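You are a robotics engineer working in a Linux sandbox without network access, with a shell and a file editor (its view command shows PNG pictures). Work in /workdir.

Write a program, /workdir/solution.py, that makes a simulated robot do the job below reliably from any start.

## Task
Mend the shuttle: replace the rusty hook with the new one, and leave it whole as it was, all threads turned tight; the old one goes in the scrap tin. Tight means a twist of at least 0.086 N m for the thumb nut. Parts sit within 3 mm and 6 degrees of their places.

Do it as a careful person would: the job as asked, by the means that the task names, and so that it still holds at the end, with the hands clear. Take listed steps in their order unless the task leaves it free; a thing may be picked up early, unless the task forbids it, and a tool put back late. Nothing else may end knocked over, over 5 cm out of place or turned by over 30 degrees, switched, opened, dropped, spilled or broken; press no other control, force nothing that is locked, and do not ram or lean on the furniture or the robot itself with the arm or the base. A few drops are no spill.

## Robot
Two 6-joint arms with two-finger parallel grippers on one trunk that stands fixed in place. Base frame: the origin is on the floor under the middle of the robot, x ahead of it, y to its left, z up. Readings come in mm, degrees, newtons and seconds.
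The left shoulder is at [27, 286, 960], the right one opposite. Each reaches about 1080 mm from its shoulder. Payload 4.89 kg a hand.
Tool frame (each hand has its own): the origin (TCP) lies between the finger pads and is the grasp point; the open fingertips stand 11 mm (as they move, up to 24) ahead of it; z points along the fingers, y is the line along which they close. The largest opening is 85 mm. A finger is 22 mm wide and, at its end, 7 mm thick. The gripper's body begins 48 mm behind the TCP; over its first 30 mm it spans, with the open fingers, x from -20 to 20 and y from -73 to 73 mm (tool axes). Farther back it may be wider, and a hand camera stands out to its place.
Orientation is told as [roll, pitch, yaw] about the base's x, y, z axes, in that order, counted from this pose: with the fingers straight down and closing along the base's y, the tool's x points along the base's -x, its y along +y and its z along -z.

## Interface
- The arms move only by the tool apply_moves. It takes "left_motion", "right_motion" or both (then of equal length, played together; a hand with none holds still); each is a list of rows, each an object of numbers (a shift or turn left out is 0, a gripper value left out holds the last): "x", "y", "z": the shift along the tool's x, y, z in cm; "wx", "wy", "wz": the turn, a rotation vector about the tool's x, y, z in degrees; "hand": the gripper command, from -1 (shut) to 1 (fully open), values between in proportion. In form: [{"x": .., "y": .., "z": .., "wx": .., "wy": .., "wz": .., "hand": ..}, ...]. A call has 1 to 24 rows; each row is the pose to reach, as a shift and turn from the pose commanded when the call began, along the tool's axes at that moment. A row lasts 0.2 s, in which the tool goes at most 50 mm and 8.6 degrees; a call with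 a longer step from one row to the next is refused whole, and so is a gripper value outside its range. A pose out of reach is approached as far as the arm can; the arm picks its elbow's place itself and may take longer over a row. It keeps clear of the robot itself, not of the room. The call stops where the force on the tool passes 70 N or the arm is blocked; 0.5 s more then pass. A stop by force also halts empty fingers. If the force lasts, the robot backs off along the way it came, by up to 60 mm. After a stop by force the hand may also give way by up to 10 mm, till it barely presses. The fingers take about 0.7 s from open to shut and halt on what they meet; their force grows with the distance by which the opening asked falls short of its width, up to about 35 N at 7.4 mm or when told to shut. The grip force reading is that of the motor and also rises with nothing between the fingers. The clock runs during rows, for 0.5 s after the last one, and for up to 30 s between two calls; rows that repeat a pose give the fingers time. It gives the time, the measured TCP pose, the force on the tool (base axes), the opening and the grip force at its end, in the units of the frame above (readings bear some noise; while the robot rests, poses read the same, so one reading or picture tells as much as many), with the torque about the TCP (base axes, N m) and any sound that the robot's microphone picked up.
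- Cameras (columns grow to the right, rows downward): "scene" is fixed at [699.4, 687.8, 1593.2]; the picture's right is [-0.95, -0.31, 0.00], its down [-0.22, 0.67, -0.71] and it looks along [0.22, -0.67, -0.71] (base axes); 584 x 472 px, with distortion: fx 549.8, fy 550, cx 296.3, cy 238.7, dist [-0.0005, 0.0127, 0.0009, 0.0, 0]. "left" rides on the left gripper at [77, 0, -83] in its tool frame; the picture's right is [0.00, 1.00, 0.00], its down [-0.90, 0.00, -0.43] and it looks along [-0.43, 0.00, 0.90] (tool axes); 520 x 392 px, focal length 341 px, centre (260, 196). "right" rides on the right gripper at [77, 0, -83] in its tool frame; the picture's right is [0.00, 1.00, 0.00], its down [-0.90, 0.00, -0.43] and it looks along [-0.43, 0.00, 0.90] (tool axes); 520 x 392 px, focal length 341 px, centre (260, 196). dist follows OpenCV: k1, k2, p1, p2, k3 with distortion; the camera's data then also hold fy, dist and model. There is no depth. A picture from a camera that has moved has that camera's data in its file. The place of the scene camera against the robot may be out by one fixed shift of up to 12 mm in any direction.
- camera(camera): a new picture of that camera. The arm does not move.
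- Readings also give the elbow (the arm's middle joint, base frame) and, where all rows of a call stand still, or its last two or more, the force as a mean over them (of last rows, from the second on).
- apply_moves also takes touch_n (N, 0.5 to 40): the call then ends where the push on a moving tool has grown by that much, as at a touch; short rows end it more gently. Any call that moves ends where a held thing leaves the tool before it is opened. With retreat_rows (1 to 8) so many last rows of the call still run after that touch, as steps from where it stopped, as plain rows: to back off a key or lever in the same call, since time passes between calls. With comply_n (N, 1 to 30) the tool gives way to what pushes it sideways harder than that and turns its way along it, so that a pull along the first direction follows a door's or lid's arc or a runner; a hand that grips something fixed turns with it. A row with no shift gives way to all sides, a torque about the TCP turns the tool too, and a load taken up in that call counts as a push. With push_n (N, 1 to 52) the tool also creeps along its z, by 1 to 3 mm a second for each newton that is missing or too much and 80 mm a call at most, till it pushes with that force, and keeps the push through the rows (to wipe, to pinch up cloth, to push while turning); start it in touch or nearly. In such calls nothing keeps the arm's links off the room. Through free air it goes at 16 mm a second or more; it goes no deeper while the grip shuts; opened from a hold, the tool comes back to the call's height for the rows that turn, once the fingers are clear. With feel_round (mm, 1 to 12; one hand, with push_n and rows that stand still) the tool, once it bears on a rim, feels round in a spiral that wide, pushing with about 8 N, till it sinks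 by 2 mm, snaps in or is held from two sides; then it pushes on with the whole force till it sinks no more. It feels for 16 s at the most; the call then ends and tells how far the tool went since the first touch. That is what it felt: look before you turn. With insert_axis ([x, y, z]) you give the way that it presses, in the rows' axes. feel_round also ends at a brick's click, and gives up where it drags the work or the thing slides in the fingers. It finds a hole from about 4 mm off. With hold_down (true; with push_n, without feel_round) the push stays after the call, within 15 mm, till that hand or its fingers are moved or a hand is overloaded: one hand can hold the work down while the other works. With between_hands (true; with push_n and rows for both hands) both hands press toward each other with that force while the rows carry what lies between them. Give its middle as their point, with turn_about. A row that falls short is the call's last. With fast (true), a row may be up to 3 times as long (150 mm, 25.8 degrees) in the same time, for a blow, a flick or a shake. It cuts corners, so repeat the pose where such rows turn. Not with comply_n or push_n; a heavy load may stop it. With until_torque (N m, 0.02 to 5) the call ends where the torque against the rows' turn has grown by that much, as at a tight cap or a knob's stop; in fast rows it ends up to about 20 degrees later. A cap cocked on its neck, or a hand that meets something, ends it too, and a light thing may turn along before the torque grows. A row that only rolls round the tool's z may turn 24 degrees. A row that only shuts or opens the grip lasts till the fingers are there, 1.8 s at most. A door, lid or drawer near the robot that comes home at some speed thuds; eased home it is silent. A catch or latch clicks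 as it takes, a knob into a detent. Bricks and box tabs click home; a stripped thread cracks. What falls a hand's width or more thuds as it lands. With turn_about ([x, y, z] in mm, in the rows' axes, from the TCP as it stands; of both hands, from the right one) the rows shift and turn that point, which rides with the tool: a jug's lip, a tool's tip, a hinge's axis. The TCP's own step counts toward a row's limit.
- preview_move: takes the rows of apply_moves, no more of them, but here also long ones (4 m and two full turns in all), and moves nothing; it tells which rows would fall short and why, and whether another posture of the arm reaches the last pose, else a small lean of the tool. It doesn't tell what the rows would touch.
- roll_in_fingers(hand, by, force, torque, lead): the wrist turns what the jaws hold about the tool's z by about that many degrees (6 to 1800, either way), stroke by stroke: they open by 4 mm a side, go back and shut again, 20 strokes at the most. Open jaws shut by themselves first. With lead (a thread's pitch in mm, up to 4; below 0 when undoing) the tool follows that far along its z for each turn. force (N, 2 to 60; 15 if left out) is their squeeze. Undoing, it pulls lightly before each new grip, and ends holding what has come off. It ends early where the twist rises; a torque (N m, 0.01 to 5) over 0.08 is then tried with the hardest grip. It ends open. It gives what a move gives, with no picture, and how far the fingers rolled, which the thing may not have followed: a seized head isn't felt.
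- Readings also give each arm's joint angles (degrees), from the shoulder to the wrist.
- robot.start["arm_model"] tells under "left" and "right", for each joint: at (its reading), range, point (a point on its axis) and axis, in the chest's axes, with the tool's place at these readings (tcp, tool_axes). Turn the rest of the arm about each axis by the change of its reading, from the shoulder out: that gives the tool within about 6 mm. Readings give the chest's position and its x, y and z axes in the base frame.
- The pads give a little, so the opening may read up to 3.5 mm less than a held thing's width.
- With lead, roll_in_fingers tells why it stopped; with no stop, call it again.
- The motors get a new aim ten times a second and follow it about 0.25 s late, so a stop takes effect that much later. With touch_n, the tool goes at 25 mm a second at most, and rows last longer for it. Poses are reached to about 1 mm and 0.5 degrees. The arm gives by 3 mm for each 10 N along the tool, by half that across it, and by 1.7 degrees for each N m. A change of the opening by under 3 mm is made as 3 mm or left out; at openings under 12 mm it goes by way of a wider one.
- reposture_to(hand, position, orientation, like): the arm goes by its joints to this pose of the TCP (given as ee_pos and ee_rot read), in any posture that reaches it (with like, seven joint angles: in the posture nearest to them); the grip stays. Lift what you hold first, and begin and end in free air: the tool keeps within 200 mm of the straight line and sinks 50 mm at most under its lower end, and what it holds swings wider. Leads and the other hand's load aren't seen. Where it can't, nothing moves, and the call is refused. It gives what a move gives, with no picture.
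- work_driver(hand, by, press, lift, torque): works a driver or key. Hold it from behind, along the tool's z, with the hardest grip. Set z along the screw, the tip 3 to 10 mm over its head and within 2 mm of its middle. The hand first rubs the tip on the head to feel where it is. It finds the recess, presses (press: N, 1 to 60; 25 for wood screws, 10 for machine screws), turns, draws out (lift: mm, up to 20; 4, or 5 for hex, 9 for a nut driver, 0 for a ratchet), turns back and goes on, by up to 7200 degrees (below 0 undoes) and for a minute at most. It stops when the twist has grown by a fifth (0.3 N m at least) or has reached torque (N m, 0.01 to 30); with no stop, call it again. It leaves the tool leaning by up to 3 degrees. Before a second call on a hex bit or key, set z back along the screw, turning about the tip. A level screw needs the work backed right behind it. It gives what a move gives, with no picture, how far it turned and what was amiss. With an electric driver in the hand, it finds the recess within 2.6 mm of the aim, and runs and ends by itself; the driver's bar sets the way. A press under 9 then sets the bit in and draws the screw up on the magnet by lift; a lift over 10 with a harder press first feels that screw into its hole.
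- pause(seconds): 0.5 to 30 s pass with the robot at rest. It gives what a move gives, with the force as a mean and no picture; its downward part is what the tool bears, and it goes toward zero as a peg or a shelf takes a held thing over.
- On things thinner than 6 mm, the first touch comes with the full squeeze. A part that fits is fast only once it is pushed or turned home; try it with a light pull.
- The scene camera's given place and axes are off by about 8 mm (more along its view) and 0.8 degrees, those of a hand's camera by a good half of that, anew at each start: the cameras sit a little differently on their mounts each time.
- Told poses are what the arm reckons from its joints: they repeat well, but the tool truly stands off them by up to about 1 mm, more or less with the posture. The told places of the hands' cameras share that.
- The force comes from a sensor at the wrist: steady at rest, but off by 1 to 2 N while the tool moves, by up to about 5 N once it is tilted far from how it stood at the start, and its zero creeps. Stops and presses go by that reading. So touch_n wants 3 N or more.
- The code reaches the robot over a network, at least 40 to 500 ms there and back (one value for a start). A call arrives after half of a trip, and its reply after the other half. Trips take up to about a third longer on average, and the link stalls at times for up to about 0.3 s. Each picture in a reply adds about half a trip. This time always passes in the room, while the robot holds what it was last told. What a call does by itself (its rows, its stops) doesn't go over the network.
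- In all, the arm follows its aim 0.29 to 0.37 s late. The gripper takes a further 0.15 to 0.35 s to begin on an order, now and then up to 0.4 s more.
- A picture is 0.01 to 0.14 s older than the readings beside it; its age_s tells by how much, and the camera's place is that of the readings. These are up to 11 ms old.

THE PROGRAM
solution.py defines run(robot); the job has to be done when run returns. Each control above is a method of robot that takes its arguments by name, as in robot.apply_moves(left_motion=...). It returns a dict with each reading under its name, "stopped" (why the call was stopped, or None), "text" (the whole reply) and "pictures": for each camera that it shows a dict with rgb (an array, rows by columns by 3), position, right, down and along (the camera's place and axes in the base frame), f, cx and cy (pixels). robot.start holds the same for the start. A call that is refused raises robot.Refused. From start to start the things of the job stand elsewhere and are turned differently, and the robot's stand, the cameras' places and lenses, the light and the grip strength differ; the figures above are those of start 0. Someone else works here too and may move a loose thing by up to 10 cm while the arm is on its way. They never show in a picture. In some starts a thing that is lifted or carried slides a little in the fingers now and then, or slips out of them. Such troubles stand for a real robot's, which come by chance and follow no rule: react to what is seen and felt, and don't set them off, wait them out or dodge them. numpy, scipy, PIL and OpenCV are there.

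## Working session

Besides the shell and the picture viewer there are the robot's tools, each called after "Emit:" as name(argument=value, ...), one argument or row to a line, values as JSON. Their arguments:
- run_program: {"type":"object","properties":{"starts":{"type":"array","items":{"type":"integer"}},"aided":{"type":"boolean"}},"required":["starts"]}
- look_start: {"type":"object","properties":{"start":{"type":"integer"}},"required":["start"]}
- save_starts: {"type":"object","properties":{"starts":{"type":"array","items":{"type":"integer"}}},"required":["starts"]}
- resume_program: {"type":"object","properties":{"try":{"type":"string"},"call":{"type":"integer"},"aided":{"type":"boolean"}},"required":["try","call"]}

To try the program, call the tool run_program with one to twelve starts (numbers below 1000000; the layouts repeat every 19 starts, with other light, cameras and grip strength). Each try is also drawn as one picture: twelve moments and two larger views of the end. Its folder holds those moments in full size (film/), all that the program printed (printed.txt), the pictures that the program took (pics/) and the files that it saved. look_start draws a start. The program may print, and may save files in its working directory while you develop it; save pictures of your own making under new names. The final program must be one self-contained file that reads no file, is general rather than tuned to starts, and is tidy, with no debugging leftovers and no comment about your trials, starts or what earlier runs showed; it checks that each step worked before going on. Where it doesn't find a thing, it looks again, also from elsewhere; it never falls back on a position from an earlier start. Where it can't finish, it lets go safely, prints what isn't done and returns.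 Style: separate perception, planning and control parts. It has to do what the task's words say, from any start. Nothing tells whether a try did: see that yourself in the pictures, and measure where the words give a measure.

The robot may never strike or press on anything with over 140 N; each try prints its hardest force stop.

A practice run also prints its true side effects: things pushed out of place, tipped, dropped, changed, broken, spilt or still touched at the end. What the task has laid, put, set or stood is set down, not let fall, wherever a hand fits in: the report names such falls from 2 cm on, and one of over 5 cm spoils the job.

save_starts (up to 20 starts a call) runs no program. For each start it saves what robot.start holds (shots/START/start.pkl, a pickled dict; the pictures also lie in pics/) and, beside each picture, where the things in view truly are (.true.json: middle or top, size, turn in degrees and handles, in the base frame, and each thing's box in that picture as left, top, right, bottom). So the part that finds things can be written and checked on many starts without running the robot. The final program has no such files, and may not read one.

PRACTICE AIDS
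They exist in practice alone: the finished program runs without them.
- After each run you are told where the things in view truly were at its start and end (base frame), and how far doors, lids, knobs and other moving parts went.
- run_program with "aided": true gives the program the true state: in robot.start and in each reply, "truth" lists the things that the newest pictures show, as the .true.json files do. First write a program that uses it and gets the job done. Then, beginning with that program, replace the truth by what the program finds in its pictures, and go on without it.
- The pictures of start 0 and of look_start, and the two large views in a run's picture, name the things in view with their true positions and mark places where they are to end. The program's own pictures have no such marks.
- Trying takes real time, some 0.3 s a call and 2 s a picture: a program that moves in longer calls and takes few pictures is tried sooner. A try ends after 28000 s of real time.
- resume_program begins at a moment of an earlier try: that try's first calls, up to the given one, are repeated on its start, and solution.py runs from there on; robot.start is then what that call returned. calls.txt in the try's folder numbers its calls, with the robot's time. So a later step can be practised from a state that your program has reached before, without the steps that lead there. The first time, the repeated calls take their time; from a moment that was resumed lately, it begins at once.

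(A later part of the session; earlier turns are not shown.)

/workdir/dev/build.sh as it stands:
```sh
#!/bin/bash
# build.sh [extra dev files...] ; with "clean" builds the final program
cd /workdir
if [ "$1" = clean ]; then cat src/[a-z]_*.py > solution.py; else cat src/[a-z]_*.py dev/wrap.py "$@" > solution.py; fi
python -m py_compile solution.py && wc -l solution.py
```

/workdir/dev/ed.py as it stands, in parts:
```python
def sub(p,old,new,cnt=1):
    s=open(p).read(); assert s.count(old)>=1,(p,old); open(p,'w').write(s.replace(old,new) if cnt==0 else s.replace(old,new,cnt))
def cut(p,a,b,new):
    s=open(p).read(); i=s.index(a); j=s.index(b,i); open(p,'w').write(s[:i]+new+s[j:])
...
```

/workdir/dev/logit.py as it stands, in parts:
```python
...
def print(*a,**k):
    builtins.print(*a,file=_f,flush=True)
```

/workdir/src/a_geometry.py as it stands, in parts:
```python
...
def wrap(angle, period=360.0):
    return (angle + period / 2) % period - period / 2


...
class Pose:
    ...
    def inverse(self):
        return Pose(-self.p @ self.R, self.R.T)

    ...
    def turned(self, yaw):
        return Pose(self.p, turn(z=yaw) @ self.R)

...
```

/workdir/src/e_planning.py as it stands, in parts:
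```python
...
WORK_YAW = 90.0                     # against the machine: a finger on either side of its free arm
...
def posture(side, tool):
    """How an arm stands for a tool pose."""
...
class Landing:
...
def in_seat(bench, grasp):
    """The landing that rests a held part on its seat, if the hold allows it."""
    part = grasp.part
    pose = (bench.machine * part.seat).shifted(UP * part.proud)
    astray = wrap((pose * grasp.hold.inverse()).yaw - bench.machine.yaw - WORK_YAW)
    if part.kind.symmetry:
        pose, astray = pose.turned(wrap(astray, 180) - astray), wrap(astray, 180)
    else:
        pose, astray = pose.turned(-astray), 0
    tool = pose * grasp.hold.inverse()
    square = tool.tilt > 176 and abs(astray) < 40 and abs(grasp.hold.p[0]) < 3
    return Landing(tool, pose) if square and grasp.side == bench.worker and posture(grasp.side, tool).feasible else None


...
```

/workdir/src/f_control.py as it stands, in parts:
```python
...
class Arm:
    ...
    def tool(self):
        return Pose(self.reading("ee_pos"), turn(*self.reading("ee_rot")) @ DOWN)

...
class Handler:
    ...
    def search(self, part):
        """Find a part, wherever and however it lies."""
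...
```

```bash
cd /workdir && cat dev/t_plan.py | head -40; OMP_NUM_THREADS=1 timeout 500 python dev/t_plan.py 0 1 2 2>&1 | tail -40; python -m pyflakes --version; dev/build.sh
```

```text
exec(open('/workdir/dev/lib.py').read())
import json,time
def layout(n):
    T=json.load(open('/workdir/shots/%d/pics/000_scene.true.json'%n))['things']
    for c in ('left','right'):
        T+= [t for t in json.load(open('/workdir/shots/%d/pics/000_%s.true.json'%(n,c)))['things'] if t['name'] not in [u['name'] for u in T]]
    c=[t for t in T if 'cover' in t['name']]; b=bench_from(dict(truth=[t for t in T if 'cover' not in t['name']]),np.array(c[0]['centre'])-[0,0,110] if c else None)
    for p in (*b.keepers,b.old_hook): b.place(p,b.machine*p.seat)
    b.worker=min(SIDES,key=lambda s:posture(s,stance(b.machine((0,0,162)),b.machine.yaw+90)).stretch+60*SIDES[s])
    return b
def transfer(b,p,l,st,quiet=False):
    for k in range(4):
        t=time.process_time(); g=plan_grasp(b,p,l,st['side']); t1=time.process_time()-t
        if not g:
            if not quiet: print('   NO GRASP',p.name)
            return None
        if g.side!=st['side']: st['at']=REST[g.side]
        side=st['side']=g.side
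        t=time.process_time(); r0=plan_travel(b,side,st['at'],g.tool.shifted(UP*35),hand_points(g.opening)) or plan_travel(b,side,REST[side],g.tool.shifted(UP*35),hand_points(g.opening)); t2=time.process_time()-t
        t=time.process_time(); b.place(p,None); ll=g.target
        L=ll(b,g); r=plan_carry(b,g,g.tool,L.tool); t3=time.process_time()-t
        b.place(p,L.pose if ll is not in_seat else b.machine*p.seat); st['at']=L.tool.shifted(UP*35)
        if not quiet: print('  %-16s %-5s %s rpy %s w%.0f -> %s %s rpy %s c%.0f | z %s, z %s | %.1f %.1f %.1f'%(p.name,side,(g.tool.p-b.machine.p).round(),posture(side,g.tool).angles.round(),g.width,ll.__name__[3:],(L.tool.p-b.machine.p).round(),posture(side,L.tool).angles.round(),L.cost,r0 and [round(q.p[2]-740) for q in r0[::2]],' '.join('%.0f>(%.0f,%.0f)'%(q.p[2]-740,*(q.p-b.machine.p)[:2]) for q in r[1::2]),t1,t2,t3))
        if ll is l: return k+1
    if not quiet: print('   NO END',p.name)
if __name__=='__main__':
  for n in map(int,sys.argv[1:]):
    b=layout(n); print('layout',n,b.machine.p,b.worker,'hook',b.new_hook.pose and b.new_hook.pose.p,'tin',b.tin.pose and b.tin.pose.p)
    st=dict(side='right',at=REST['right'])
    for p,l in [(p,in_row) for p in b.keepers]+[(b.old_hook,in_tin)]+[(p,in_seat) for p in (b.new_hook,*reversed(b.keepers))]: transfer(b,p,l,st)
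  race ring        right [  0.   0. 121.] rpy [ 0. -0. 79.] w49 -> row [-153.  -90.   22.] rpy [ 0. -0. 79.] c0 | z [163], z 152>(-153,0) 50>(-153,-90) | 0.5 0.0 0.5
  rusty hook       right [  0.   0. 124.] rpy [ 0. -0. 90.] w23 -> tin [-52. 135.  34.] rpy [ 0. -0. 90.] c0 | z [168], z 160>(0,115) 64>(-52,135) | 0.2 0.0 0.1
  new hook         left  [101. 283.  31.] rpy [ 0. -8. 53.] w23 -> row [-188.  -13.   31.] rpy [ 0. -8. 90.] c0 | z [169], z 63>(-153,115) 59>(-153,115) 59>(-188,-13) | 0.8 0.0 0.6
  new hook         right [-188.  -10.   30.] rpy [ 0. -0. 90.] w23 -> seat [  0.   0. 124.] rpy [ 0. -0. 90.] c0 | z [168], z 58>(-153,115) 64>(0,115) 160>(0,0) | 0.3 0.0 0.3
  race ring        right [-153.  -90.   22.] rpy [ 0. -0. 79.] w49 -> seat [  0.   0. 121.] rpy [ 0. -0. 79.] c0 | z [163], z 50>(-153,0) 152>(0,0) | 0.5 0.0 0.5
  outer thumb nut  right [-153.   40.   24.] rpy [ 0. -0. 90.] w17 -> seat [  0.  38. 137.] rpy [ 0. -0. 90.] c0 | z [168], z 52>(-153,115) 58>(0,115) 151>(0,38) | 0.3 0.0 0.3
  inner thumb nut  right [-153.   80.   24.] rpy [ 0. -0. 90.] w17 -> seat [  0. -38. 137.] rpy [ 0. -0. 90.] c0 | z [168], z 52>(-153,115) 58>(0,115) 155>(0,-38) | 0.2 0.0 0.2
  bobbin           right [-153.  120.   25.] rpy [ 0. -0. 90.] w19 -> seat [  0.   0. 134.] rpy [ 0. -0. 90.] c0 | z [168], z 58>(0,115) 155>(0,0) | 0.2 0.0 0.2
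  bobbin case      right [-153.  170.   27.] rpy [ 0. -0. 75.] w24 -> seat [  0.   0. 138.] rpy [ 0. -0. 75.] c0 | z [168], z 60>(0,115) 158>(0,0) | 0.2 0.0 0.1
  cover            right [-153. -210.   29.] rpy [ 0. -0. 90.] w58 -> seat [  0.   0. 120.] rpy [ 0. -0. 90.] c0 | z [161], z 57>(-153,0) 177>(0,0) | 0.8 0.0 0.8
layout 1 [695. -50. 740.] right hook [730.   64.  747.5] tin [646. 283. 751.]
  cover            right [  0.   0. 119.] rpy [ 0. -0. 90.] w58 -> row [-153. -210.   29.] rpy [ 0. -0. 90.] c0 | z [166], z 177>(-153,0) 57>(-153,-210) | 0.8 0.1 0.8
  bobbin case      right [  0.   0. 136.] rpy [ 0. -0. 75.] w24 -> row [-153.  170.   27.] rpy [ 0. -0. 75.] c0 | z [168], z 158>(0,115) 55>(-153,170) | 0.2 0.0 0.2
  bobbin           right [  0.   0. 134.] rpy [ 0. -0. 68.] w19 -> row [-153.  120.   25.] rpy [ 0. -0. 90.] c0 | z [168], z 155>(0,115) 53>(-153,120) | 0.2 0.0 0.2
  inner thumb nut  right [  0. -38. 132.] rpy [ 0. -0. 68.] w17 -> row [-153.   80.   24.] rpy [ 0. -0. 90.] c0 | z [168], z 154>(0,115) 52>(-153,115) 52>(-153,80) | 0.2 0.0 0.2
  outer thumb nut  right [  0.  38. 132.] rpy [ 0. -0. 68.] w17 -> row [-153.   40.   24.] rpy [ 0. -0. 90.] c0 | z [168], z 151>(0,115) 52>(-153,115) 52>(-153,40) | 0.4 0.0 0.4
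  race ring        right [  0.   0. 121.] rpy [ 0. -0. 79.] w49 -> row [-153.  -90.   22.] rpy [ 0. -0. 79.] c0 | z [163], z 152>(-153,0) 50>(-153,-90) | 0.5 0.0 0.5
  rusty hook       right [  0.   0. 124.] rpy [ 0. -0. 90.] w23 -> tin [-49. 329.  37.] rpy [  0. -10.  90.] c5 | z [168], z 160>(0,115) 64>(-49,329) | 0.4 0.0 0.3
  new hook         right [ 35. 114.  30.] rpy [  0.  -0. -67.] w23 -> seat [  0.   0. 124.] rpy [ 0. -0. 90.] c0 | z [169], z 160>(0,0) | 0.2 0.0 0.1
  race ring        right [-153.  -90.   22.] rpy [ 0. -0. 79.] w49 -> seat [  0.   0. 121.] rpy [ 0. -0. 79.] c0 | z [163], z 50>(-153,0) 152>(0,0) | 0.4 0.0 0.4
  outer thumb nut  right [-153.   40.   24.] rpy [ 0. -0. 90.] w17 -> seat [  0.  38. 137.] rpy [ 0. -0. 90.] c0 | z [168], z 52>(-153,115) 52>(0,115) 151>(0,38) | 0.2 0.0 0.2
  inner thumb nut  right [-153.   80.   24.] rpy [ 0. -0. 90.] w17 -> seat [  0. -38. 137.] rpy [ 0. -0. 90.] c0 | z [168], z 52>(-153,115) 52>(0,115) 154>(0,-38) | 0.2 0.0 0.1
  bobbin           right [-153.  120.   25.] rpy [ 0. -0. 90.] w19 -> seat [  0.   0. 134.] rpy [ 0. -0. 90.] c0 | z [168], z 53>(0,115) 155>(0,0) | 0.2 0.0 0.1
  bobbin case      right [-153.  170.   27.] rpy [ 0. -0. 75.] w24 -> seat [  0.   0. 138.] rpy [ 0. -0. 75.] c0 | z [168], z 55>(0,115) 158>(0,0) | 0.1 0.0 0.1
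  cover            right [-153. -210.   29.] rpy [ 0. -0. 90.] w58 -> seat [  0.   0. 120.] rpy [ 0. -0. 90.] c0 | z [161], z 57>(-153,0) 177>(0,0) | 0.7 0.0 0.7
layout 2 [ 695. -150.  740.] right hook [773.  -26.  747.5] tin [756. 125. 751.]
  cover            right [  0.   0. 119.] rpy [ 0. -0. 90.] w58 -> row [-153. -210.   29.] rpy [ 0. -0. 90.] c0 | z [166], z 177>(-153,0) 57>(-153,-210) | 0.9 0.0 0.9
  bobbin case      right [  0.   0. 136.] rpy [ 0. -0. 75.] w24 -> row [-153.  170.   27.] rpy [ 0. -0. 75.] c0 | z [168], z 158>(0,115) 55>(-153,170) | 0.2 0.0 0.2
  bobbin           right [  0.   0. 134.] rpy [ 0. -0. 67.] w19 -> row [-153.  120.   25.] rpy [ 0. -0. 90.] c0 | z [168], z 155>(0,115) 53>(-153,120) | 0.2 0.0 0.2
  inner thumb nut  right [  0. -38. 132.] rpy [ 0. -0. 68.] w17 -> row [-153.   80.   24.] rpy [ 0. -0. 90.] c0 | z [168], z 154>(0,115) 52>(-153,115) 52>(-153,80) | 0.2 0.0 0.2
  outer thumb nut  right [  0.  38. 132.] rpy [ 0. -0. 68.] w17 -> row [-153.   40.   24.] rpy [ 0. -0. 90.] c0 | z [168], z 151>(0,115) 52>(-153,115) 52>(-153,40) | 0.4 0.0 0.4
  race ring        right [  0.   0. 121.] rpy [ 0. -0. 79.] w49 -> row [-153.  -90.   22.] rpy [ 0. -0. 79.] c0 | z [163], z 152>(-153,0) 50>(-153,-90) | 0.5 0.0 0.5
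  rusty hook       right [  0.   0. 124.] rpy [ 0. -0. 90.] w23 -> tin [ 61. 275.  34.] rpy [ 0. -0. 90.] c0 | z [168], z 160>(0,115) 62>(61,275) | 0.2 0.0 0.2
  new hook         right [ 78. 124.  30.] rpy [ 0. -0. 61.] w23 -> seat [  0.   0. 124.] rpy [ 0. -0. 90.] c0 | z [168], z 58>(0,115) 58>(0,115) 160>(0,0) | 0.1 0.0 0.0
  race ring        right [-153.  -90.   22.] rpy [ 0. -0. 79.] w49 -> seat [  0.   0. 121.] rpy [ 0. -0. 79.] c0 | z [163], z 50>(-153,0) 152>(0,0) | 0.4 0.0 0.4
  outer thumb nut  right [-153.   40.   24.] rpy [ 0. -0. 90.] w17 -> seat [  0.  38. 137.] rpy [ 0. -0. 90.] c0 | z [168], z 52>(-153,115) 52>(0,115) 151>(0,38) | 0.2 0.0 0.2
  inner thumb nut  right [-153.   80.   24.] rpy [ 0. -0. 90.] w17 -> seat [  0. -38. 137.] rpy [ 0. -0. 90.] c0 | z [168], z 52>(-153,115) 52>(0,115) 154>(0,-38) | 0.2 0.0 0.2
  bobbin           right [-153.  120.   25.] rpy [ 0. -0. 90.] w19 -> seat [  0.   0. 134.] rpy [ 0. -0. 90.] c0 | z [168], z 53>(0,115) 155>(0,0) | 0.2 0.0 0.1
  bobbin case      right [-153.  170.   27.] rpy [ 0. -0. 75.] w24 -> seat [  0.   0. 138.] rpy [ 0. -0. 75.] c0 | z [168], z 55>(0,115) 158>(0,0) | 0.1 0.0 0.1
  cover            right [-153. -210.   29.] rpy [ 0. -0. 90.] w58 -> seat [  0.   0. 120.] rpy [ 0. -0. 90.] c0 | z [161], z 57>(-153,0) 177>(0,0) | 0.7 0.0 0.7
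1875 solution.py
python3.13: No module named pyflakes
```

Emit:
run_program(
  starts=[100,101,102,103,104,105,106,107,108,109,110,111],
  aided=true,
)

```text
start 100: the program ran to its end; ended at 1564 s after 382 calls; force stops 0; side effects: none; picture: runs/022_start100/film.png
truly, at the start (base frame, mm): new hook middle [807.0, 27.0, 747.0], turned -26.0 degrees; shuttle cover middle [795.0, -150.0, 850.0], turned -90.0 degrees; scrap tin top [928.0, 55.0, 744.0], turned -142.0 degrees; cream sewing machine middle [864.0, -290.0, 807.0], turned -90.0 degrees
truly, at the end (base frame, mm): new hook middle [795.0, -150.0, 841.0], turned -89.0 degrees; shuttle cover middle [795.0, -150.0, 850.0], turned -89.0 degrees; rusty hook middle [921.0, 49.0, 751.0], turned -135.0 degrees; scrap tin top [928.0, 55.0, 744.0], turned -142.0 degrees
The shuttle is mended, and the rusty hook is in the tin.

start 101: the program ran to its end; ended at 1351 s after 360 calls; force stops 0; side effects: none; picture: runs/022_start101/film.png
truly, at the start (base frame, mm): new hook middle [697.0, 31.0, 747.0], turned 18.0 degrees; shuttle cover middle [645.0, -100.0, 850.0], turned -90.0 degrees; scrap tin top [730.0, 144.0, 744.0], turned 64.0 degrees; cream sewing machine middle [714.0, -240.0, 807.0], turned -90.0 degrees; scrap tin middle [730.0, 144.0, 751.0], turned 64.0 degrees
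truly, at the end (base frame, mm): new hook middle [645.0, -101.0, 841.0], turned -89.0 degrees; shuttle cover middle [644.0, -100.0, 850.0], turned -90.0 degrees; rusty hook middle [732.0, 145.0, 751.0], turned -90.0 degrees; scrap tin top [730.0, 144.0, 744.0], turned 64.0 degrees; cream sewing machine middle [714.0, -240.0, 807.0], turned -90.0 degrees
The shuttle is mended, and the rusty hook is in the tin.

start 102: the program ran to its end; ended at 1491 s after 367 calls; force stops 0; side effects: none; picture: runs/022_start102/film.png
truly, at the start (base frame, mm): new hook middle [795.0, 23.0, 747.0], turned 167.0 degrees; shuttle cover middle [645.0, -100.0, 850.0], turned -90.0 degrees; scrap tin top [776.0, 205.0, 744.0], turned -15.0 degrees; cream sewing machine middle [714.0, -240.0, 807.0], turned -90.0 degrees; scrap tin middle [776.0, 205.0, 751.0], turned -15.0 degrees
truly, at the end (base frame, mm): new hook middle [645.0, -100.0, 841.0], turned -90.0 degrees; shuttle cover middle [645.0, -100.0, 850.0], turned -90.0 degrees; rusty hook middle [765.0, 197.0, 751.0], turned -120.0 degrees; scrap tin top [776.0, 205.0, 744.0], turned -15.0 degrees; cream sewing machine middle [714.0, -240.0, 807.0], turned -90.0 degrees
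The shuttle is mended, and the rusty hook is in the tin.

start 103: the program ran to its end; ended at 1442 s after 402 calls; force stops 0; side effects: none; picture: runs/022_start103/film.png
truly, at the start (base frame, mm): new hook middle [897.0, 84.0, 747.0], turned -29.0 degrees; shuttle cover middle [795.0, -50.0, 850.0], turned -90.0 degrees; scrap tin top [880.0, 239.0, 744.0], turned -48.0 degrees
truly, at the end (base frame, mm): new hook middle [795.0, -50.0, 841.0], turned -90.0 degrees; race ring middle [795.0, -51.0, 843.0], turned -90.0 degrees; thumb nut middle [795.0, -12.0, 853.0], turned -94.0 degrees; thumb nut middle [795.0, -88.0, 853.0], turned -87.0 degrees; shuttle cover middle [795.0, -50.0, 850.0], turned -90.0 degrees; rusty hook middle [881.0, 239.0, 751.0], turned -90.0 degrees; scrap tin top [880.0, 239.0, 744.0], turned -48.0 degrees
The shuttle is mended, and the rusty hook is in the tin.

start 104: the program ran to its end; ended at 1468 s after 383 calls; force stops 0; side effects: none; picture: runs/022_start104/film.png
truly, at the start (base frame, mm): new hook middle [916.0, 49.0, 747.0], turned 160.0 degrees; shuttle cover middle [795.0, -100.0, 850.0], turned -90.0 degrees; scrap tin top [806.0, 128.0, 744.0], turned -178.0 degrees; cream sewing machine middle [864.0, -240.0, 807.0], turned -90.0 degrees
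truly, at the end (base frame, mm): new hook middle [795.0, -100.0, 841.0], turned -89.0 degrees; shuttle cover middle [795.0, -100.0, 850.0], turned -90.0 degrees; rusty hook middle [806.0, 127.0, 751.0], turned -105.0 degrees; scrap tin top [806.0, 128.0, 744.0], turned -178.0 degrees
The shuttle is mended, and the rusty hook is in the tin.

start 105: the program ran to its end; ended at 1411 s after 376 calls; force stops 0; side effects: none; picture: runs/022_start105/film.png
truly, at the start (base frame, mm): new hook middle [781.0, 107.0, 747.0], turned -151.0 degrees; shuttle cover middle [745.0, -150.0, 850.0], turned -90.0 degrees; scrap tin top [827.0, 231.0, 744.0], turned -67.0 degrees; cream sewing machine middle [814.0, -290.0, 807.0], turned -90.0 degrees
truly, at the end (base frame, mm): new hook middle [744.0, -150.0, 841.0], turned -91.0 degrees; shuttle cover middle [745.0, -150.0, 850.0], turned -90.0 degrees; rusty hook middle [829.0, 228.0, 751.0], turned -105.0 degrees; scrap tin top [827.0, 231.0, 744.0], turned -67.0 degrees; cream sewing machine middle [814.0, -290.0, 807.0], turned -90.0 degrees
The shuttle is mended, and the rusty hook is in the tin.

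start 106: the program ran to its end; ended at 1355 s after 360 calls; force stops 0; side effects: none; picture: runs/022_start106/film.png
truly, at the start (base frame, mm): new hook middle [786.0, 84.0, 747.0], turned -92.0 degrees; shuttle cover middle [695.0, -50.0, 850.0], turned -90.0 degrees; scrap tin top [676.0, 230.0, 744.0], turned -86.0 degrees; cream sewing machine middle [764.0, -190.0, 807.0], turned -90.0 degrees; scrap tin middle [676.0, 230.0, 751.0], turned -86.0 degrees
truly, at the end (base frame, mm): new hook middle [695.0, -51.0, 841.0], turned -89.0 degrees; shuttle cover middle [695.0, -50.0, 850.0], turned -90.0 degrees; rusty hook middle [677.0, 228.0, 751.0], turned -90.0 degrees; scrap tin top [676.0, 230.0, 744.0], turned -86.0 degrees; scrap tin middle [676.0, 230.0, 751.0], turned -86.0 degrees; cream sewing machine middle [764.0, -190.0, 807.0], turned -90.0 degrees
The shuttle is mended, and the rusty hook is in the tin.

start 107: the program ran to its end; ended at 1503 s after 379 calls; force stops 0; side effects: none; picture: runs/022_start107/film.png
truly, at the start (base frame, mm): new hook middle [765.0, 90.0, 747.0], turned -135.0 degrees; shuttle cover middle [745.0, -50.0, 850.0], turned -90.0 degrees; scrap tin top [736.0, 319.0, 744.0], turned -69.0 degrees; cream sewing machine middle [814.0, -190.0, 807.0], turned -90.0 degrees; scrap tin middle [736.0, 319.0, 751.0], turned -69.0 degrees
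truly, at the end (base frame, mm): new hook middle [745.0, -50.0, 841.0], turned -91.0 degrees; shuttle cover middle [745.0, -50.0, 850.0], turned -90.0 degrees; rusty hook middle [730.0, 305.0, 751.0], turned -135.0 degrees; scrap tin top [736.0, 319.0, 744.0], turned -69.0 degrees; scrap tin middle [736.0, 319.0, 751.0], turned -69.0 degrees
The shuttle is mended, and the rusty hook is in the tin.

start 108: the program ran to its end; ended at 1358 s after 364 calls; force stops 0; side effects: none; picture: runs/022_start108/film.png
truly, at the start (base frame, mm): new hook middle [813.0, -43.0, 747.0], turned 93.0 degrees; shuttle cover middle [745.0, -150.0, 850.0], turned -90.0 degrees; scrap tin top [826.0, 198.0, 744.0], turned -122.0 degrees; cream sewing machine middle [814.0, -290.0, 807.0], turned -90.0 degrees
truly, at the end (base frame, mm): new hook middle [745.0, -150.0, 841.0], turned -91.0 degrees; shuttle cover middle [745.0, -150.0, 850.0], turned -90.0 degrees; rusty hook middle [825.0, 197.0, 751.0], turned -135.0 degrees; scrap tin top [826.0, 198.0, 744.0], turned -122.0 degrees; cream sewing machine middle [814.0, -290.0, 807.0], turned -90.0 degrees
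The shuttle is mended, and the rusty hook is in the tin.

start 109: the program ran to its end; ended at 1468 s after 378 calls; force stops 0; side effects: none; picture: runs/022_start109/film.png
truly, at the start (base frame, mm): new hook middle [822.0, 51.0, 747.0], turned -36.0 degrees; shuttle cover middle [695.0, -100.0, 850.0], turned -90.0 degrees; scrap tin top [680.0, 195.0, 744.0], turned -71.0 degrees; scrap tin middle [680.0, 195.0, 751.0], turned -71.0 degrees; cream sewing machine middle [764.0, -240.0, 807.0], turned -90.0 degrees
truly, at the end (base frame, mm): new hook middle [695.0, -100.0, 841.0], turned -90.0 degrees; shuttle cover middle [695.0, -100.0, 850.0], turned -90.0 degrees; rusty hook middle [680.0, 193.0, 751.0], turned -90.0 degrees; scrap tin top [680.0, 195.0, 744.0], turned -71.0 degrees; cream sewing machine middle [764.0, -240.0, 807.0], turned -90.0 degrees; scrap tin middle [680.0, 195.0, 751.0], turned -71.0 degrees
The shuttle is mended, and the rusty hook is in the tin.

start 110: the program ran to its end; ended at 1455 s after 395 calls; force stops 0; side effects: none; picture: runs/022_start110/film.png
truly, at the start (base frame, mm): new hook middle [888.0, -35.0, 747.0], turned -121.0 degrees; shuttle cover middle [845.0, -150.0, 850.0], turned -90.0 degrees; scrap tin top [798.0, 10.0, 744.0], turned -85.0 degrees
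truly, at the end (base frame, mm): new hook middle [845.0, -150.0, 841.0], turned -89.0 degrees; shuttle cover middle [845.0, -150.0, 850.0], turned -90.0 degrees; rusty hook middle [800.0, 8.0, 751.0], turned -91.0 degrees; scrap tin top [798.0, 10.0, 744.0], turned -85.0 degrees
The shuttle is mended, and the rusty hook is in the tin.

start 111: the program ran to its end; ended at 1437 s after 410 calls; force stops 0; side effects: none; picture: runs/022_start111/film.png
truly, at the start (base frame, mm): new hook middle [878.0, 141.0, 747.0], turned -48.0 degrees; shuttle cover middle [845.0, -100.0, 850.0], turned -90.0 degrees; scrap tin top [821.0, 31.0, 744.0], turned -14.0 degrees; cream sewing machine middle [914.0, -240.0, 807.0], turned -90.0 degrees
truly, at the end (base frame, mm): new hook middle [845.0, -100.0, 841.0], turned -90.0 degrees; race ring middle [845.0, -100.0, 843.0], turned -89.0 degrees; wound bobbin middle [845.0, -100.0, 855.0], turned -67.0 degrees; thumb nut middle [845.0, -62.0, 853.0], turned -90.0 degrees; thumb nut middle [845.0, -138.0, 853.0], turned -86.0 degrees; shuttle cover middle [845.0, -100.0, 850.0], turned -90.0 degrees; rusty hook middle [823.0, 30.0, 751.0], turned -105.0 degrees; scrap tin top [821.0, 31.0, 744.0], turned -14.0 degrees
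The shuttle is mended, and the rusty hook is in the tin.
```

```bash
cd /workdir; for r in runs/022_start*; do echo "$r beakviews $(ls $r | grep -c 'look_at_shuttle.pkl') $(grep -c '^!!' $r/log.txt)"; grep -n '^!!' $r/log.txt; cat $r/printed.txt | head; done; ls runs/022_start100 | grep -v '^v[0-9]'
```

```text
runs/022_start100 beakviews 20 0
The shuttle is mended, and the rusty hook is in the tin.
runs/022_start101 beakviews 17 0
The shuttle is mended, and the rusty hook is in the tin.
runs/022_start102 beakviews 17 0
The shuttle is mended, and the rusty hook is in the tin.
runs/022_start103 beakviews 17 0
The shuttle is mended, and the rusty hook is in the tin.
runs/022_start104 beakviews 17 0
The shuttle is mended, and the rusty hook is in the tin.
runs/022_start105 beakviews 17 0
The shuttle is mended, and the rusty hook is in the tin.
runs/022_start106 beakviews 17 0
The shuttle is mended, and the rusty hook is in the tin.
runs/022_start107 beakviews 20 0
The shuttle is mended, and the rusty hook is in the tin.
runs/022_start108 beakviews 17 0
The shuttle is mended, and the rusty hook is in the tin.
runs/022_start109 beakviews 17 0
The shuttle is mended, and the rusty hook is in the tin.
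runs/022_start110 beakviews 17 0
The shuttle is mended, and the rusty hook is in the tin.
runs/022_start111 beakviews 17 0
The shuttle is mended, and the rusty hook is in the tin.
calls.txt
film
film.png
log.txt
pics
printed.txt
solution.py
```

View /workdir/runs/022_start103/film.png

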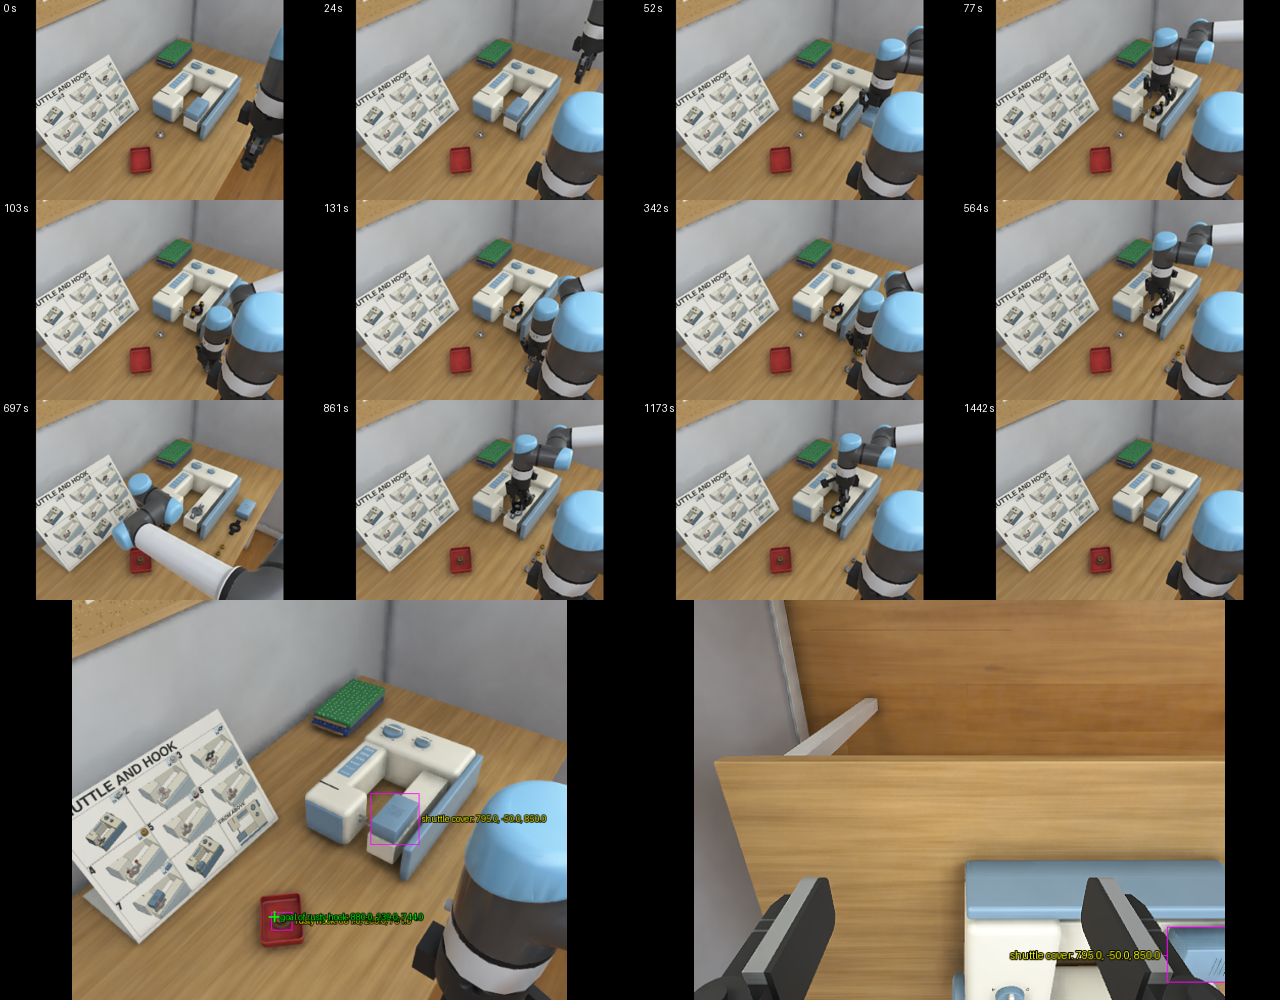

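```bash
cd /workdir && for r in runs/022_start*; do echo "$r inspect $(ls $r | grep -c 'inspect.pkl') search $(ls $r | grep -c 'search.pkl')"; done; grep -h measure_hold runs/022_start*/log.txt | python -c "
import sys,re,numpy as np
for l in sys.stdin:
    m=re.search(r'measure_hold (.*?) \[(.*?)\] -> (None|\[(.*?)\])',l)
    a=np.array(m[2].split(),float)
    if m[3]=='None': print(l.strip()); continue
    b=np.array(m[4].split(),float)
    if np.linalg.norm(a-b)>2.6: print(l.strip())
"; grep -h "confirm.*None" runs/022_start*/log.txt; ls runs | tr '\n' ' '; for r in runs/01[4-9]_start*; do echo $r $(grep -c "isn't between\|slip" $r/log.txt); done
```

```text
runs/022_start100 inspect 2 search 0
runs/022_start101 inspect 2 search 0
runs/022_start102 inspect 2 search 0
runs/022_start103 inspect 2 search 0
runs/022_start104 inspect 3 search 0
runs/022_start105 inspect 4 search 0
runs/022_start106 inspect 2 search 0
runs/022_start107 inspect 2 search 0
runs/022_start108 inspect 2 search 0
runs/022_start109 inspect 2 search 0
runs/022_start110 inspect 5 search 0
runs/022_start111 inspect 4 search 0
measure_hold outer thumb nut [-0.   0.  19.1] -> [-0.   0.1 22.1] world [492.8 -59.7 770.1] y22.4 t0 | true [492.0, -60.0, 770.0] y23 t1 (0.0s)
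measure_hold inner thumb nut [ 0.3 -0.  19. ] -> [ 0.3 -0.1 24.1] world [ 744.2 -187.9  870.1] y22.1 t0 | true [744.0, -189.0, 871.0] y22 t1 (0.0s)
measure_hold inner thumb nut [ 0.2 -0.  19.1] -> [ 0.3  0.  22.2] world [542.7  30.2 770.2] y22.6 t1 | true [543.0, 30.0, 770.0] y22 t1 (0.0s)
    confirm bobbin case None sc None | true [659.0, -15.0, 748.0] y0 t0 (0.1s)
    confirm inner thumb nut None sc None  (0.0s)
    confirm race ring None sc None | true [715.0, -124.0, 744.0] y2 t0 (0.2s)
002_start0 003_start0 004_start0 005_start0 006_start0 007_start0 008_start1 008_start2 008_start3 008_start4 009_start0 010_start0 011_start0 012_start0 013_start1 013_start12 013_start13 013_start15 013_start18 013_start2 013_start3 013_start4 013_start5 013_start6 013_start7 013_start8 014_start1 015_start12 015_start13 015_start15 015_start16 015_start18 015_start2 015_start3 015_start4 015_start5 015_start6 015_start7 015_start8 016_start6 017_start6 018_start0 018_start1 018_start15 018_start4 018_start5 018_start7 019_start2 019_start6 020_start2 020_start6 021_start10 021_start11 021_start12 021_start13 021_start14 021_start16 021_start17 021_start18 021_start3 021_start6 021_start8 021_start9 022_start100 022_start101 022_start102 022_start103 022_start104 022_start105 022_start106 022_start107 022_start108 022_start109 022_start110 022_start111 runs/014_start1 0
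runs/015_start12 0
runs/015_start13 1
runs/015_start15 1
runs/015_start16 1
runs/015_start18 0
runs/015_start2 1
runs/015_start3 0
runs/015_start4 0
runs/015_start5 0
runs/015_start6 0
runs/015_start7 1
runs/015_start8 0
runs/016_start6
runs/017_start6
runs/018_start0 0
runs/018_start1 1
runs/018_start15 0
runs/018_start4 2
runs/018_start5 0
runs/018_start7 2
runs/019_start2 0
runs/019_start6 0grep: runs/016_start6/log.txt: No such file or directory
grep: runs/017_start6/log.txt: No such file or directory
```

```bash
cd /workdir && cat > /tmp/e2.py <<'E'
exec(open('/workdir/dev/ed.py').read())
cut(P,'''    astray = wrap((pose * grasp.hold.inverse()).yaw''','''    tool = pose * grasp.hold.inverse()''','''    astray = wrap((pose * grasp.hold.inverse()).yaw - bench.machine.yaw - WORK_YAW)
    least = wrap(astray + 5, part.kind.symmetry or 45) - 5
    pose = pose.turned(least - astray)
''')
sub(P,'''    square = tool.tilt > 176 and abs(astray) < 40 and abs(grasp.hold.p[0]) < 3
    return Landing(tool, pose) if square and grasp.side == bench.worker and posture(grasp.side, tool).feasible else None
''','''    square = tool.tilt > 176 and abs(least) < 40 and abs(grasp.hold.p[0]) < 3
    reached = grasp.side == bench.worker and posture(grasp.side, tool).feasible
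    return Landing(tool, pose) if square and reached else None
''')
E
cat dev/ed.py; python /tmp/e2.py; grep -n -A14 "^def in_seat" src/e_planning.py; OMP_NUM_THREADS=1 timeout 500 python dev/t_plan.py 0 2>&1 | tail -10; dev/build.sh
```

```text
def sub(p,old,new,cnt=1):
    s=open(p).read(); assert s.count(old)>=1,(p,old); open(p,'w').write(s.replace(old,new) if cnt==0 else s.replace(old,new,cnt))
def cut(p,a,b,new):
    s=open(p).read(); i=s.index(a); j=s.index(b,i); open(p,'w').write(s[:i]+new+s[j:])
A,B,C,D,P,F=['/workdir/src/'+n+'.py' for n in ('a_geometry','b_shapes','c_perception','d_bench','e_planning','f_control')]
256:def in_seat(bench, grasp):
257-    """The landing that rests a held part on its seat, if the hold allows it."""
258-    part = grasp.part
259-    pose = (bench.machine * part.seat).shifted(UP * part.proud)
260-    astray = wrap((pose * grasp.hold.inverse()).yaw - bench.machine.yaw - WORK_YAW)
261-    least = wrap(astray + 5, part.kind.symmetry or 45) - 5
262-    pose = pose.turned(least - astray)
263-    tool = pose * grasp.hold.inverse()
264-    square = tool.tilt > 176 and abs(least) < 40 and abs(grasp.hold.p[0]) < 3
265-    reached = grasp.side == bench.worker and posture(grasp.side, tool).feasible
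266-    return Landing(tool, pose) if square and reached else None
267-
268-
269-# ---- routes -----------------------------------------------------------------
270-def ways(bench, side, start, goal):
  race ring        right [  0.   0. 121.] rpy [ 0. -0. 79.] w49 -> row [-153.  -90.   22.] rpy [ 0. -0. 79.] c0 | z [163], z 152>(-153,0) 50>(-153,-90) | 0.6 0.0 0.6
  rusty hook       right [  0.   0. 124.] rpy [ 0. -0. 90.] w23 -> tin [-52. 135.  34.] rpy [ 0. -0. 90.] c0 | z [168], z 160>(0,115) 64>(-52,135) | 0.2 0.0 0.2
  new hook         left  [101. 283.  31.] rpy [ 0. -8. 53.] w23 -> row [-188.  -13.   31.] rpy [ 0. -8. 90.] c0 | z [169], z 63>(-153,115) 59>(-153,115) 59>(-188,-13) | 0.9 0.0 0.7
  new hook         right [-188.  -10.   30.] rpy [ 0. -0. 90.] w23 -> seat [  0.   0. 124.] rpy [ 0. -0. 72.] c0 | z [168], z 58>(-153,115) 64>(0,115) 160>(0,0) | 0.4 0.0 0.3
  race ring        right [-153.  -90.   22.] rpy [ 0. -0. 79.] w49 -> seat [  0.   0. 121.] rpy [ 0. -0. 79.] c0 | z [163], z 50>(-153,0) 152>(0,0) | 0.5 0.0 0.5
  outer thumb nut  right [-153.   40.   24.] rpy [ 0. -0. 90.] w17 -> seat [  0.  38. 137.] rpy [ 0. -0. 68.] c0 | z [168], z 52>(-153,115) 58>(0,115) 151>(0,38) | 0.3 0.0 0.3
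  inner thumb nut  right [-153.   80.   24.] rpy [ 0. -0. 90.] w17 -> seat [  0. -38. 137.] rpy [ 0. -0. 68.] c0 | z [168], z 52>(-153,115) 58>(0,115) 155>(0,-38) | 0.2 0.0 0.2
  bobbin           right [-153.  120.   25.] rpy [ 0. -0. 90.] w19 -> seat [  0.   0. 134.] rpy [ 0. -0. 68.] c0 | z [168], z 58>(0,115) 155>(0,0) | 0.2 0.0 0.2
  bobbin case      right [-153.  170.   27.] rpy [ 0. -0. 75.] w24 -> seat [  0.   0. 138.] rpy [ 0. -0. 75.] c0 | z [168], z 60>(0,115) 158>(0,0) | 0.2 0.0 0.2
  cover            right [-153. -210.   29.] rpy [ 0. -0. 90.] w58 -> seat [  0.   0. 120.] rpy [ 0. -0. 90.] c0 | z [161], z 57>(-153,0) 177>(0,0) | 0.9 0.0 0.8
1874 solution.py
```

Emit:
run_program(
  starts=[1,2,4,7,13,15,16,17,18,112,113,114],
  aided=true,
)

```text
start 1: the program ran to its end; ended at 1462 s after 360 calls; force stops 0; side effects: none; picture: runs/023_start1/film.png
truly, at the start (base frame, mm): new hook middle [730.0, 64.0, 747.0], turned -103.0 degrees; shuttle cover middle [695.0, -50.0, 850.0], turned -90.0 degrees; scrap tin top [646.0, 283.0, 744.0], turned -102.0 degrees; cream sewing machine middle [764.0, -190.0, 807.0], turned -90.0 degrees; scrap tin middle [646.0, 283.0, 751.0], turned -102.0 degrees
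truly, at the end (base frame, mm): new hook middle [694.0, -50.0, 841.0], turned -91.0 degrees; shuttle cover middle [695.0, -50.0, 850.0], turned -90.0 degrees; rusty hook middle [646.0, 283.0, 751.0], turned -90.0 degrees; scrap tin top [646.0, 283.0, 744.0], turned -102.0 degrees; scrap tin middle [646.0, 283.0, 751.0], turned -102.0 degrees; cream sewing machine middle [764.0, -190.0, 807.0], turned -90.0 degrees
The shuttle is mended, and the rusty hook is in the tin.

start 2: the program ran to its end; ended at 1387 s after 365 calls; force stops 0; side effects: none; picture: runs/023_start2/film.png
truly, at the start (base frame, mm): new hook middle [773.0, -26.0, 747.0], turned 97.0 degrees; shuttle cover middle [695.0, -150.0, 850.0], turned -90.0 degrees; scrap tin top [756.0, 125.0, 744.0], turned -99.0 degrees; cream sewing machine middle [764.0, -290.0, 807.0], turned -90.0 degrees; scrap tin middle [756.0, 125.0, 751.0], turned -99.0 degrees
truly, at the end (base frame, mm): new hook middle [695.0, -150.0, 841.0], turned -91.0 degrees; shuttle cover middle [695.0, -150.0, 850.0], turned -90.0 degrees; rusty hook middle [758.0, 127.0, 751.0], turned -90.0 degrees; scrap tin top [756.0, 125.0, 744.0], turned -99.0 degrees; cream sewing machine middle [764.0, -290.0, 807.0], turned -90.0 degrees
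The shuttle is mended, and the rusty hook is in the tin.

start 4: the program ran to its end; ended at 1518 s after 389 calls; force stops 0; side effects: none; picture: runs/023_start4/film.png
truly, at the start (base frame, mm): new hook middle [971.0, -2.0, 747.0], turned 103.0 degrees; shuttle cover middle [845.0, -150.0, 850.0], turned -90.0 degrees; scrap tin top [832.0, 191.0, 744.0], turned -99.0 degrees
truly, at the end (base frame, mm): new hook middle [844.0, -150.0, 841.0], turned -92.0 degrees; shuttle cover middle [844.0, -150.0, 850.0], turned -90.0 degrees; rusty hook middle [831.0, 189.0, 751.0], turned -120.0 degrees; scrap tin top [832.0, 191.0, 744.0], turned -99.0 degrees
The shuttle is mended, and the rusty hook is in the tin.

start 7: the program ran to its end; ended at 1458 s after 383 calls; force stops 0; side effects: none; picture: runs/023_start7/film.png
truly, at the start (base frame, mm): new hook middle [795.0, 23.0, 747.0], turned 167.0 degrees; shuttle cover middle [645.0, -100.0, 850.0], turned -90.0 degrees; scrap tin top [776.0, 205.0, 744.0], turned -15.0 degrees; cream sewing machine middle [714.0, -240.0, 807.0], turned -90.0 degrees
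truly, at the end (base frame, mm): new hook middle [645.0, -100.0, 841.0], turned -89.0 degrees; shuttle cover middle [645.0, -100.0, 850.0], turned -90.0 degrees; scrap tin top [776.0, 205.0, 744.0], turned -15.0 degrees; cream sewing machine middle [714.0, -240.0, 807.0], turned -90.0 degrees
bobbin case: it isn't between the fingers
The shuttle is mended, and the rusty hook is in the tin.

start 13: the program ran to its end; ended at 1411 s after 380 calls; force stops 0; side effects: none; picture: runs/023_start13/film.png
truly, at the start (base frame, mm): new hook middle [813.0, -43.0, 747.0], turned 93.0 degrees; shuttle cover middle [745.0, -150.0, 850.0], turned -90.0 degrees; scrap tin top [826.0, 198.0, 744.0], turned -122.0 degrees; scrap tin middle [826.0, 198.0, 751.0], turned -122.0 degrees
truly, at the end (base frame, mm): new hook middle [745.0, -150.0, 841.0], turned -89.0 degrees; shuttle cover middle [745.0, -150.0, 850.0], turned -90.0 degrees; rusty hook middle [825.0, 197.0, 751.0], turned -135.0 degrees; scrap tin top [826.0, 198.0, 744.0], turned -122.0 degrees; cream sewing machine middle [814.0, -290.0, 807.0], turned -90.0 degrees
The shuttle is mended, and the rusty hook is in the tin.

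start 15: the program ran to its end; ended at 1409 s after 401 calls; force stops 0; side effects: none; picture: runs/023_start15/film.png
truly, at the start (base frame, mm): new hook middle [888.0, -35.0, 747.0], turned -121.0 degrees; shuttle cover middle [845.0, -150.0, 850.0], turned -90.0 degrees; scrap tin top [798.0, 10.0, 744.0], turned -85.0 degrees; scrap tin middle [798.0, 10.0, 751.0], turned -85.0 degrees
truly, at the end (base frame, mm): new hook middle [845.0, -150.0, 841.0], turned -89.0 degrees; shuttle cover middle [845.0, -150.0, 850.0], turned -90.0 degrees; rusty hook middle [799.0, 9.0, 751.0], turned -90.0 degrees; scrap tin top [798.0, 10.0, 744.0], turned -85.0 degrees
The shuttle is mended, and the rusty hook is in the tin.

start 16: the program ran to its end; ended at 1485 s after 396 calls; force stops 0; side effects: none; picture: runs/023_start16/film.png
truly, at the start (base frame, mm): new hook middle [878.0, 141.0, 747.0], turned -48.0 degrees; shuttle cover middle [845.0, -100.0, 850.0], turned -90.0 degrees; scrap tin top [821.0, 31.0, 744.0], turned -14.0 degrees; scrap tin middle [821.0, 31.0, 751.0], turned -14.0 degrees
truly, at the end (base frame, mm): new hook middle [845.0, -100.0, 841.0], turned -92.0 degrees; race ring middle [845.0, -100.0, 843.0], turned -90.0 degrees; wound bobbin middle [845.0, -100.0, 855.0], turned -90.0 degrees; thumb nut middle [845.0, -62.0, 853.0], turned -121.0 degrees; thumb nut middle [845.0, -138.0, 853.0], turned -113.0 degrees; shuttle cover middle [845.0, -100.0, 850.0], turned -90.0 degrees; rusty hook middle [820.0, 31.0, 751.0], turned -105.0 degrees; scrap tin top [821.0, 31.0, 744.0], turned -14.0 degrees
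inner thumb nut: it isn't between the fingers
The shuttle is mended, and the rusty hook is in the tin.

start 17: the program ran to its end; ended at 1412 s after 372 calls; force stops 0; side effects: none; picture: runs/023_start17/film.png
truly, at the start (base frame, mm): new hook middle [796.0, 125.0, 747.0], turned 126.0 degrees; shuttle cover middle [745.0, -50.0, 850.0], turned -90.0 degrees; scrap tin top [908.0, 171.0, 744.0], turned -96.0 degrees; cream sewing machine middle [814.0, -190.0, 807.0], turned -90.0 degrees
truly, at the end (base frame, mm): new hook middle [745.0, -50.0, 841.0], turned -90.0 degrees; shuttle cover middle [745.0, -50.0, 850.0], turned -90.0 degrees; rusty hook middle [907.0, 163.0, 751.0], turned -135.0 degrees; scrap tin top [908.0, 171.0, 744.0], turned -96.0 degrees
The shuttle is mended, and the rusty hook is in the tin.

start 18: the program ran to its end; ended at 799 s after 199 calls; force stops 0; side effects: none; picture: runs/023_start18/film.png
truly, at the start (base frame, mm): new hook middle [976.0, 117.0, 747.0], turned 111.0 degrees; shuttle cover middle [795.0, -50.0, 850.0], turned -90.0 degrees; scrap tin top [812.0, 162.0, 744.0], turned -41.0 degrees; scrap tin middle [812.0, 162.0, 751.0], turned -41.0 degrees
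truly, at the end (base frame, mm): new hook middle [976.0, 117.0, 747.0], turned 111.0 degrees; race ring middle [643.0, -141.0, 744.0], turned -89.0 degrees; thumb nut middle [642.0, -10.0, 746.0], turned -67.0 degrees; bobbin case middle [642.0, 120.0, 748.0], turned -91.0 degrees; shuttle cover middle [642.0, -261.0, 760.0], turned -90.0 degrees; rusty hook middle [805.0, 153.0, 751.0], turned -122.0 degrees; scrap tin top [812.0, 162.0, 744.0], turned -41.0 degrees
inner thumb nut: it isn't between the fingers
new hook: the hand has no way to go
new hook: the hand has no way to go
new hook: the hand has no way to go
new hook: the hand has no way to go
new hook: the hand has no way to go
new hook: the hand has no way to go
new hook: the hand has no way to go
new hook: the hand has no way to go
new hook: the hand has no way to go
new hook: the hand has no way to go
Stopped: the new hook couldn't be put in its place. Not done: fit the new hook, line up the hook's beak, fit the race ring, fit the outer thumb nut, fit the inner thumb nut, fit the bobbin, fit the bobbin case, fit the cover.

start 112: the program ran to its end; ended at 1606 s after 388 calls; force stops 0; side effects: none; picture: runs/023_start112/film.png
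truly, at the start (base frame, mm): new hook middle [796.0, 125.0, 747.0], turned 126.0 degrees; shuttle cover middle [745.0, -50.0, 850.0], turned -90.0 degrees; scrap tin top [908.0, 171.0, 744.0], turned -96.0 degrees; cream sewing machine middle [814.0, -190.0, 807.0], turned -90.0 degrees
truly, at the end (base frame, mm): new hook middle [745.0, -50.0, 841.0], turned -88.0 degrees; shuttle cover middle [745.0, -50.0, 850.0], turned -90.0 degrees; rusty hook middle [907.0, 161.0, 751.0], turned -135.0 degrees; scrap tin top [908.0, 171.0, 744.0], turned -96.0 degrees
The shuttle is mended, and the rusty hook is in the tin.

start 113: the program ran to its end; ended at 1538 s after 428 calls; force stops 0; side effects: none; picture: runs/023_start113/film.png
truly, at the start (base frame, mm): new hook middle [976.0, 117.0, 747.0], turned 111.0 degrees; shuttle cover middle [795.0, -50.0, 850.0], turned -90.0 degrees; scrap tin top [812.0, 162.0, 744.0], turned -41.0 degrees; cream sewing machine middle [864.0, -190.0, 807.0], turned -90.0 degrees
truly, at the end (base frame, mm): new hook middle [795.0, -50.0, 841.0], turned -91.0 degrees; race ring middle [795.0, -51.0, 843.0], turned -90.0 degrees; thumb nut middle [795.0, -12.0, 853.0], turned -122.0 degrees; shuttle cover middle [795.0, -50.0, 850.0], turned -90.0 degrees; rusty hook middle [805.0, 153.0, 751.0], turned -120.0 degrees; scrap tin top [812.0, 162.0, 744.0], turned -41.0 degrees
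The shuttle is mended, and the rusty hook is in the tin.

start 114: the program ran to its end; ended at 1414 s after 383 calls; force stops 0; side effects: none; picture: runs/023_start114/film.png
truly, at the start (base frame, mm): new hook middle [948.0, 235.0, 747.0], turned -19.0 degrees; shuttle cover middle [845.0, -50.0, 850.0], turned -90.0 degrees; scrap tin top [802.0, 89.0, 744.0], turned 25.0 degrees; cream sewing machine middle [914.0, -190.0, 807.0], turned -90.0 degrees
truly, at the end (base frame, mm): new hook middle [844.0, -50.0, 841.0], turned -91.0 degrees; race ring middle [845.0, -50.0, 843.0], turned -90.0 degrees; wound bobbin middle [845.0, -51.0, 855.0], turned -90.0 degrees; thumb nut middle [845.0, -88.0, 853.0], turned -114.0 degrees; bobbin case middle [845.0, -50.0, 857.0], turned -90.0 degrees; shuttle cover middle [845.0, -50.0, 850.0], turned -90.0 degrees; rusty hook middle [795.0, 85.0, 751.0], turned -90.0 degrees; scrap tin top [802.0, 89.0, 744.0], turned 25.0 degrees
The shuttle is mended, and the rusty hook is in the tin.
```

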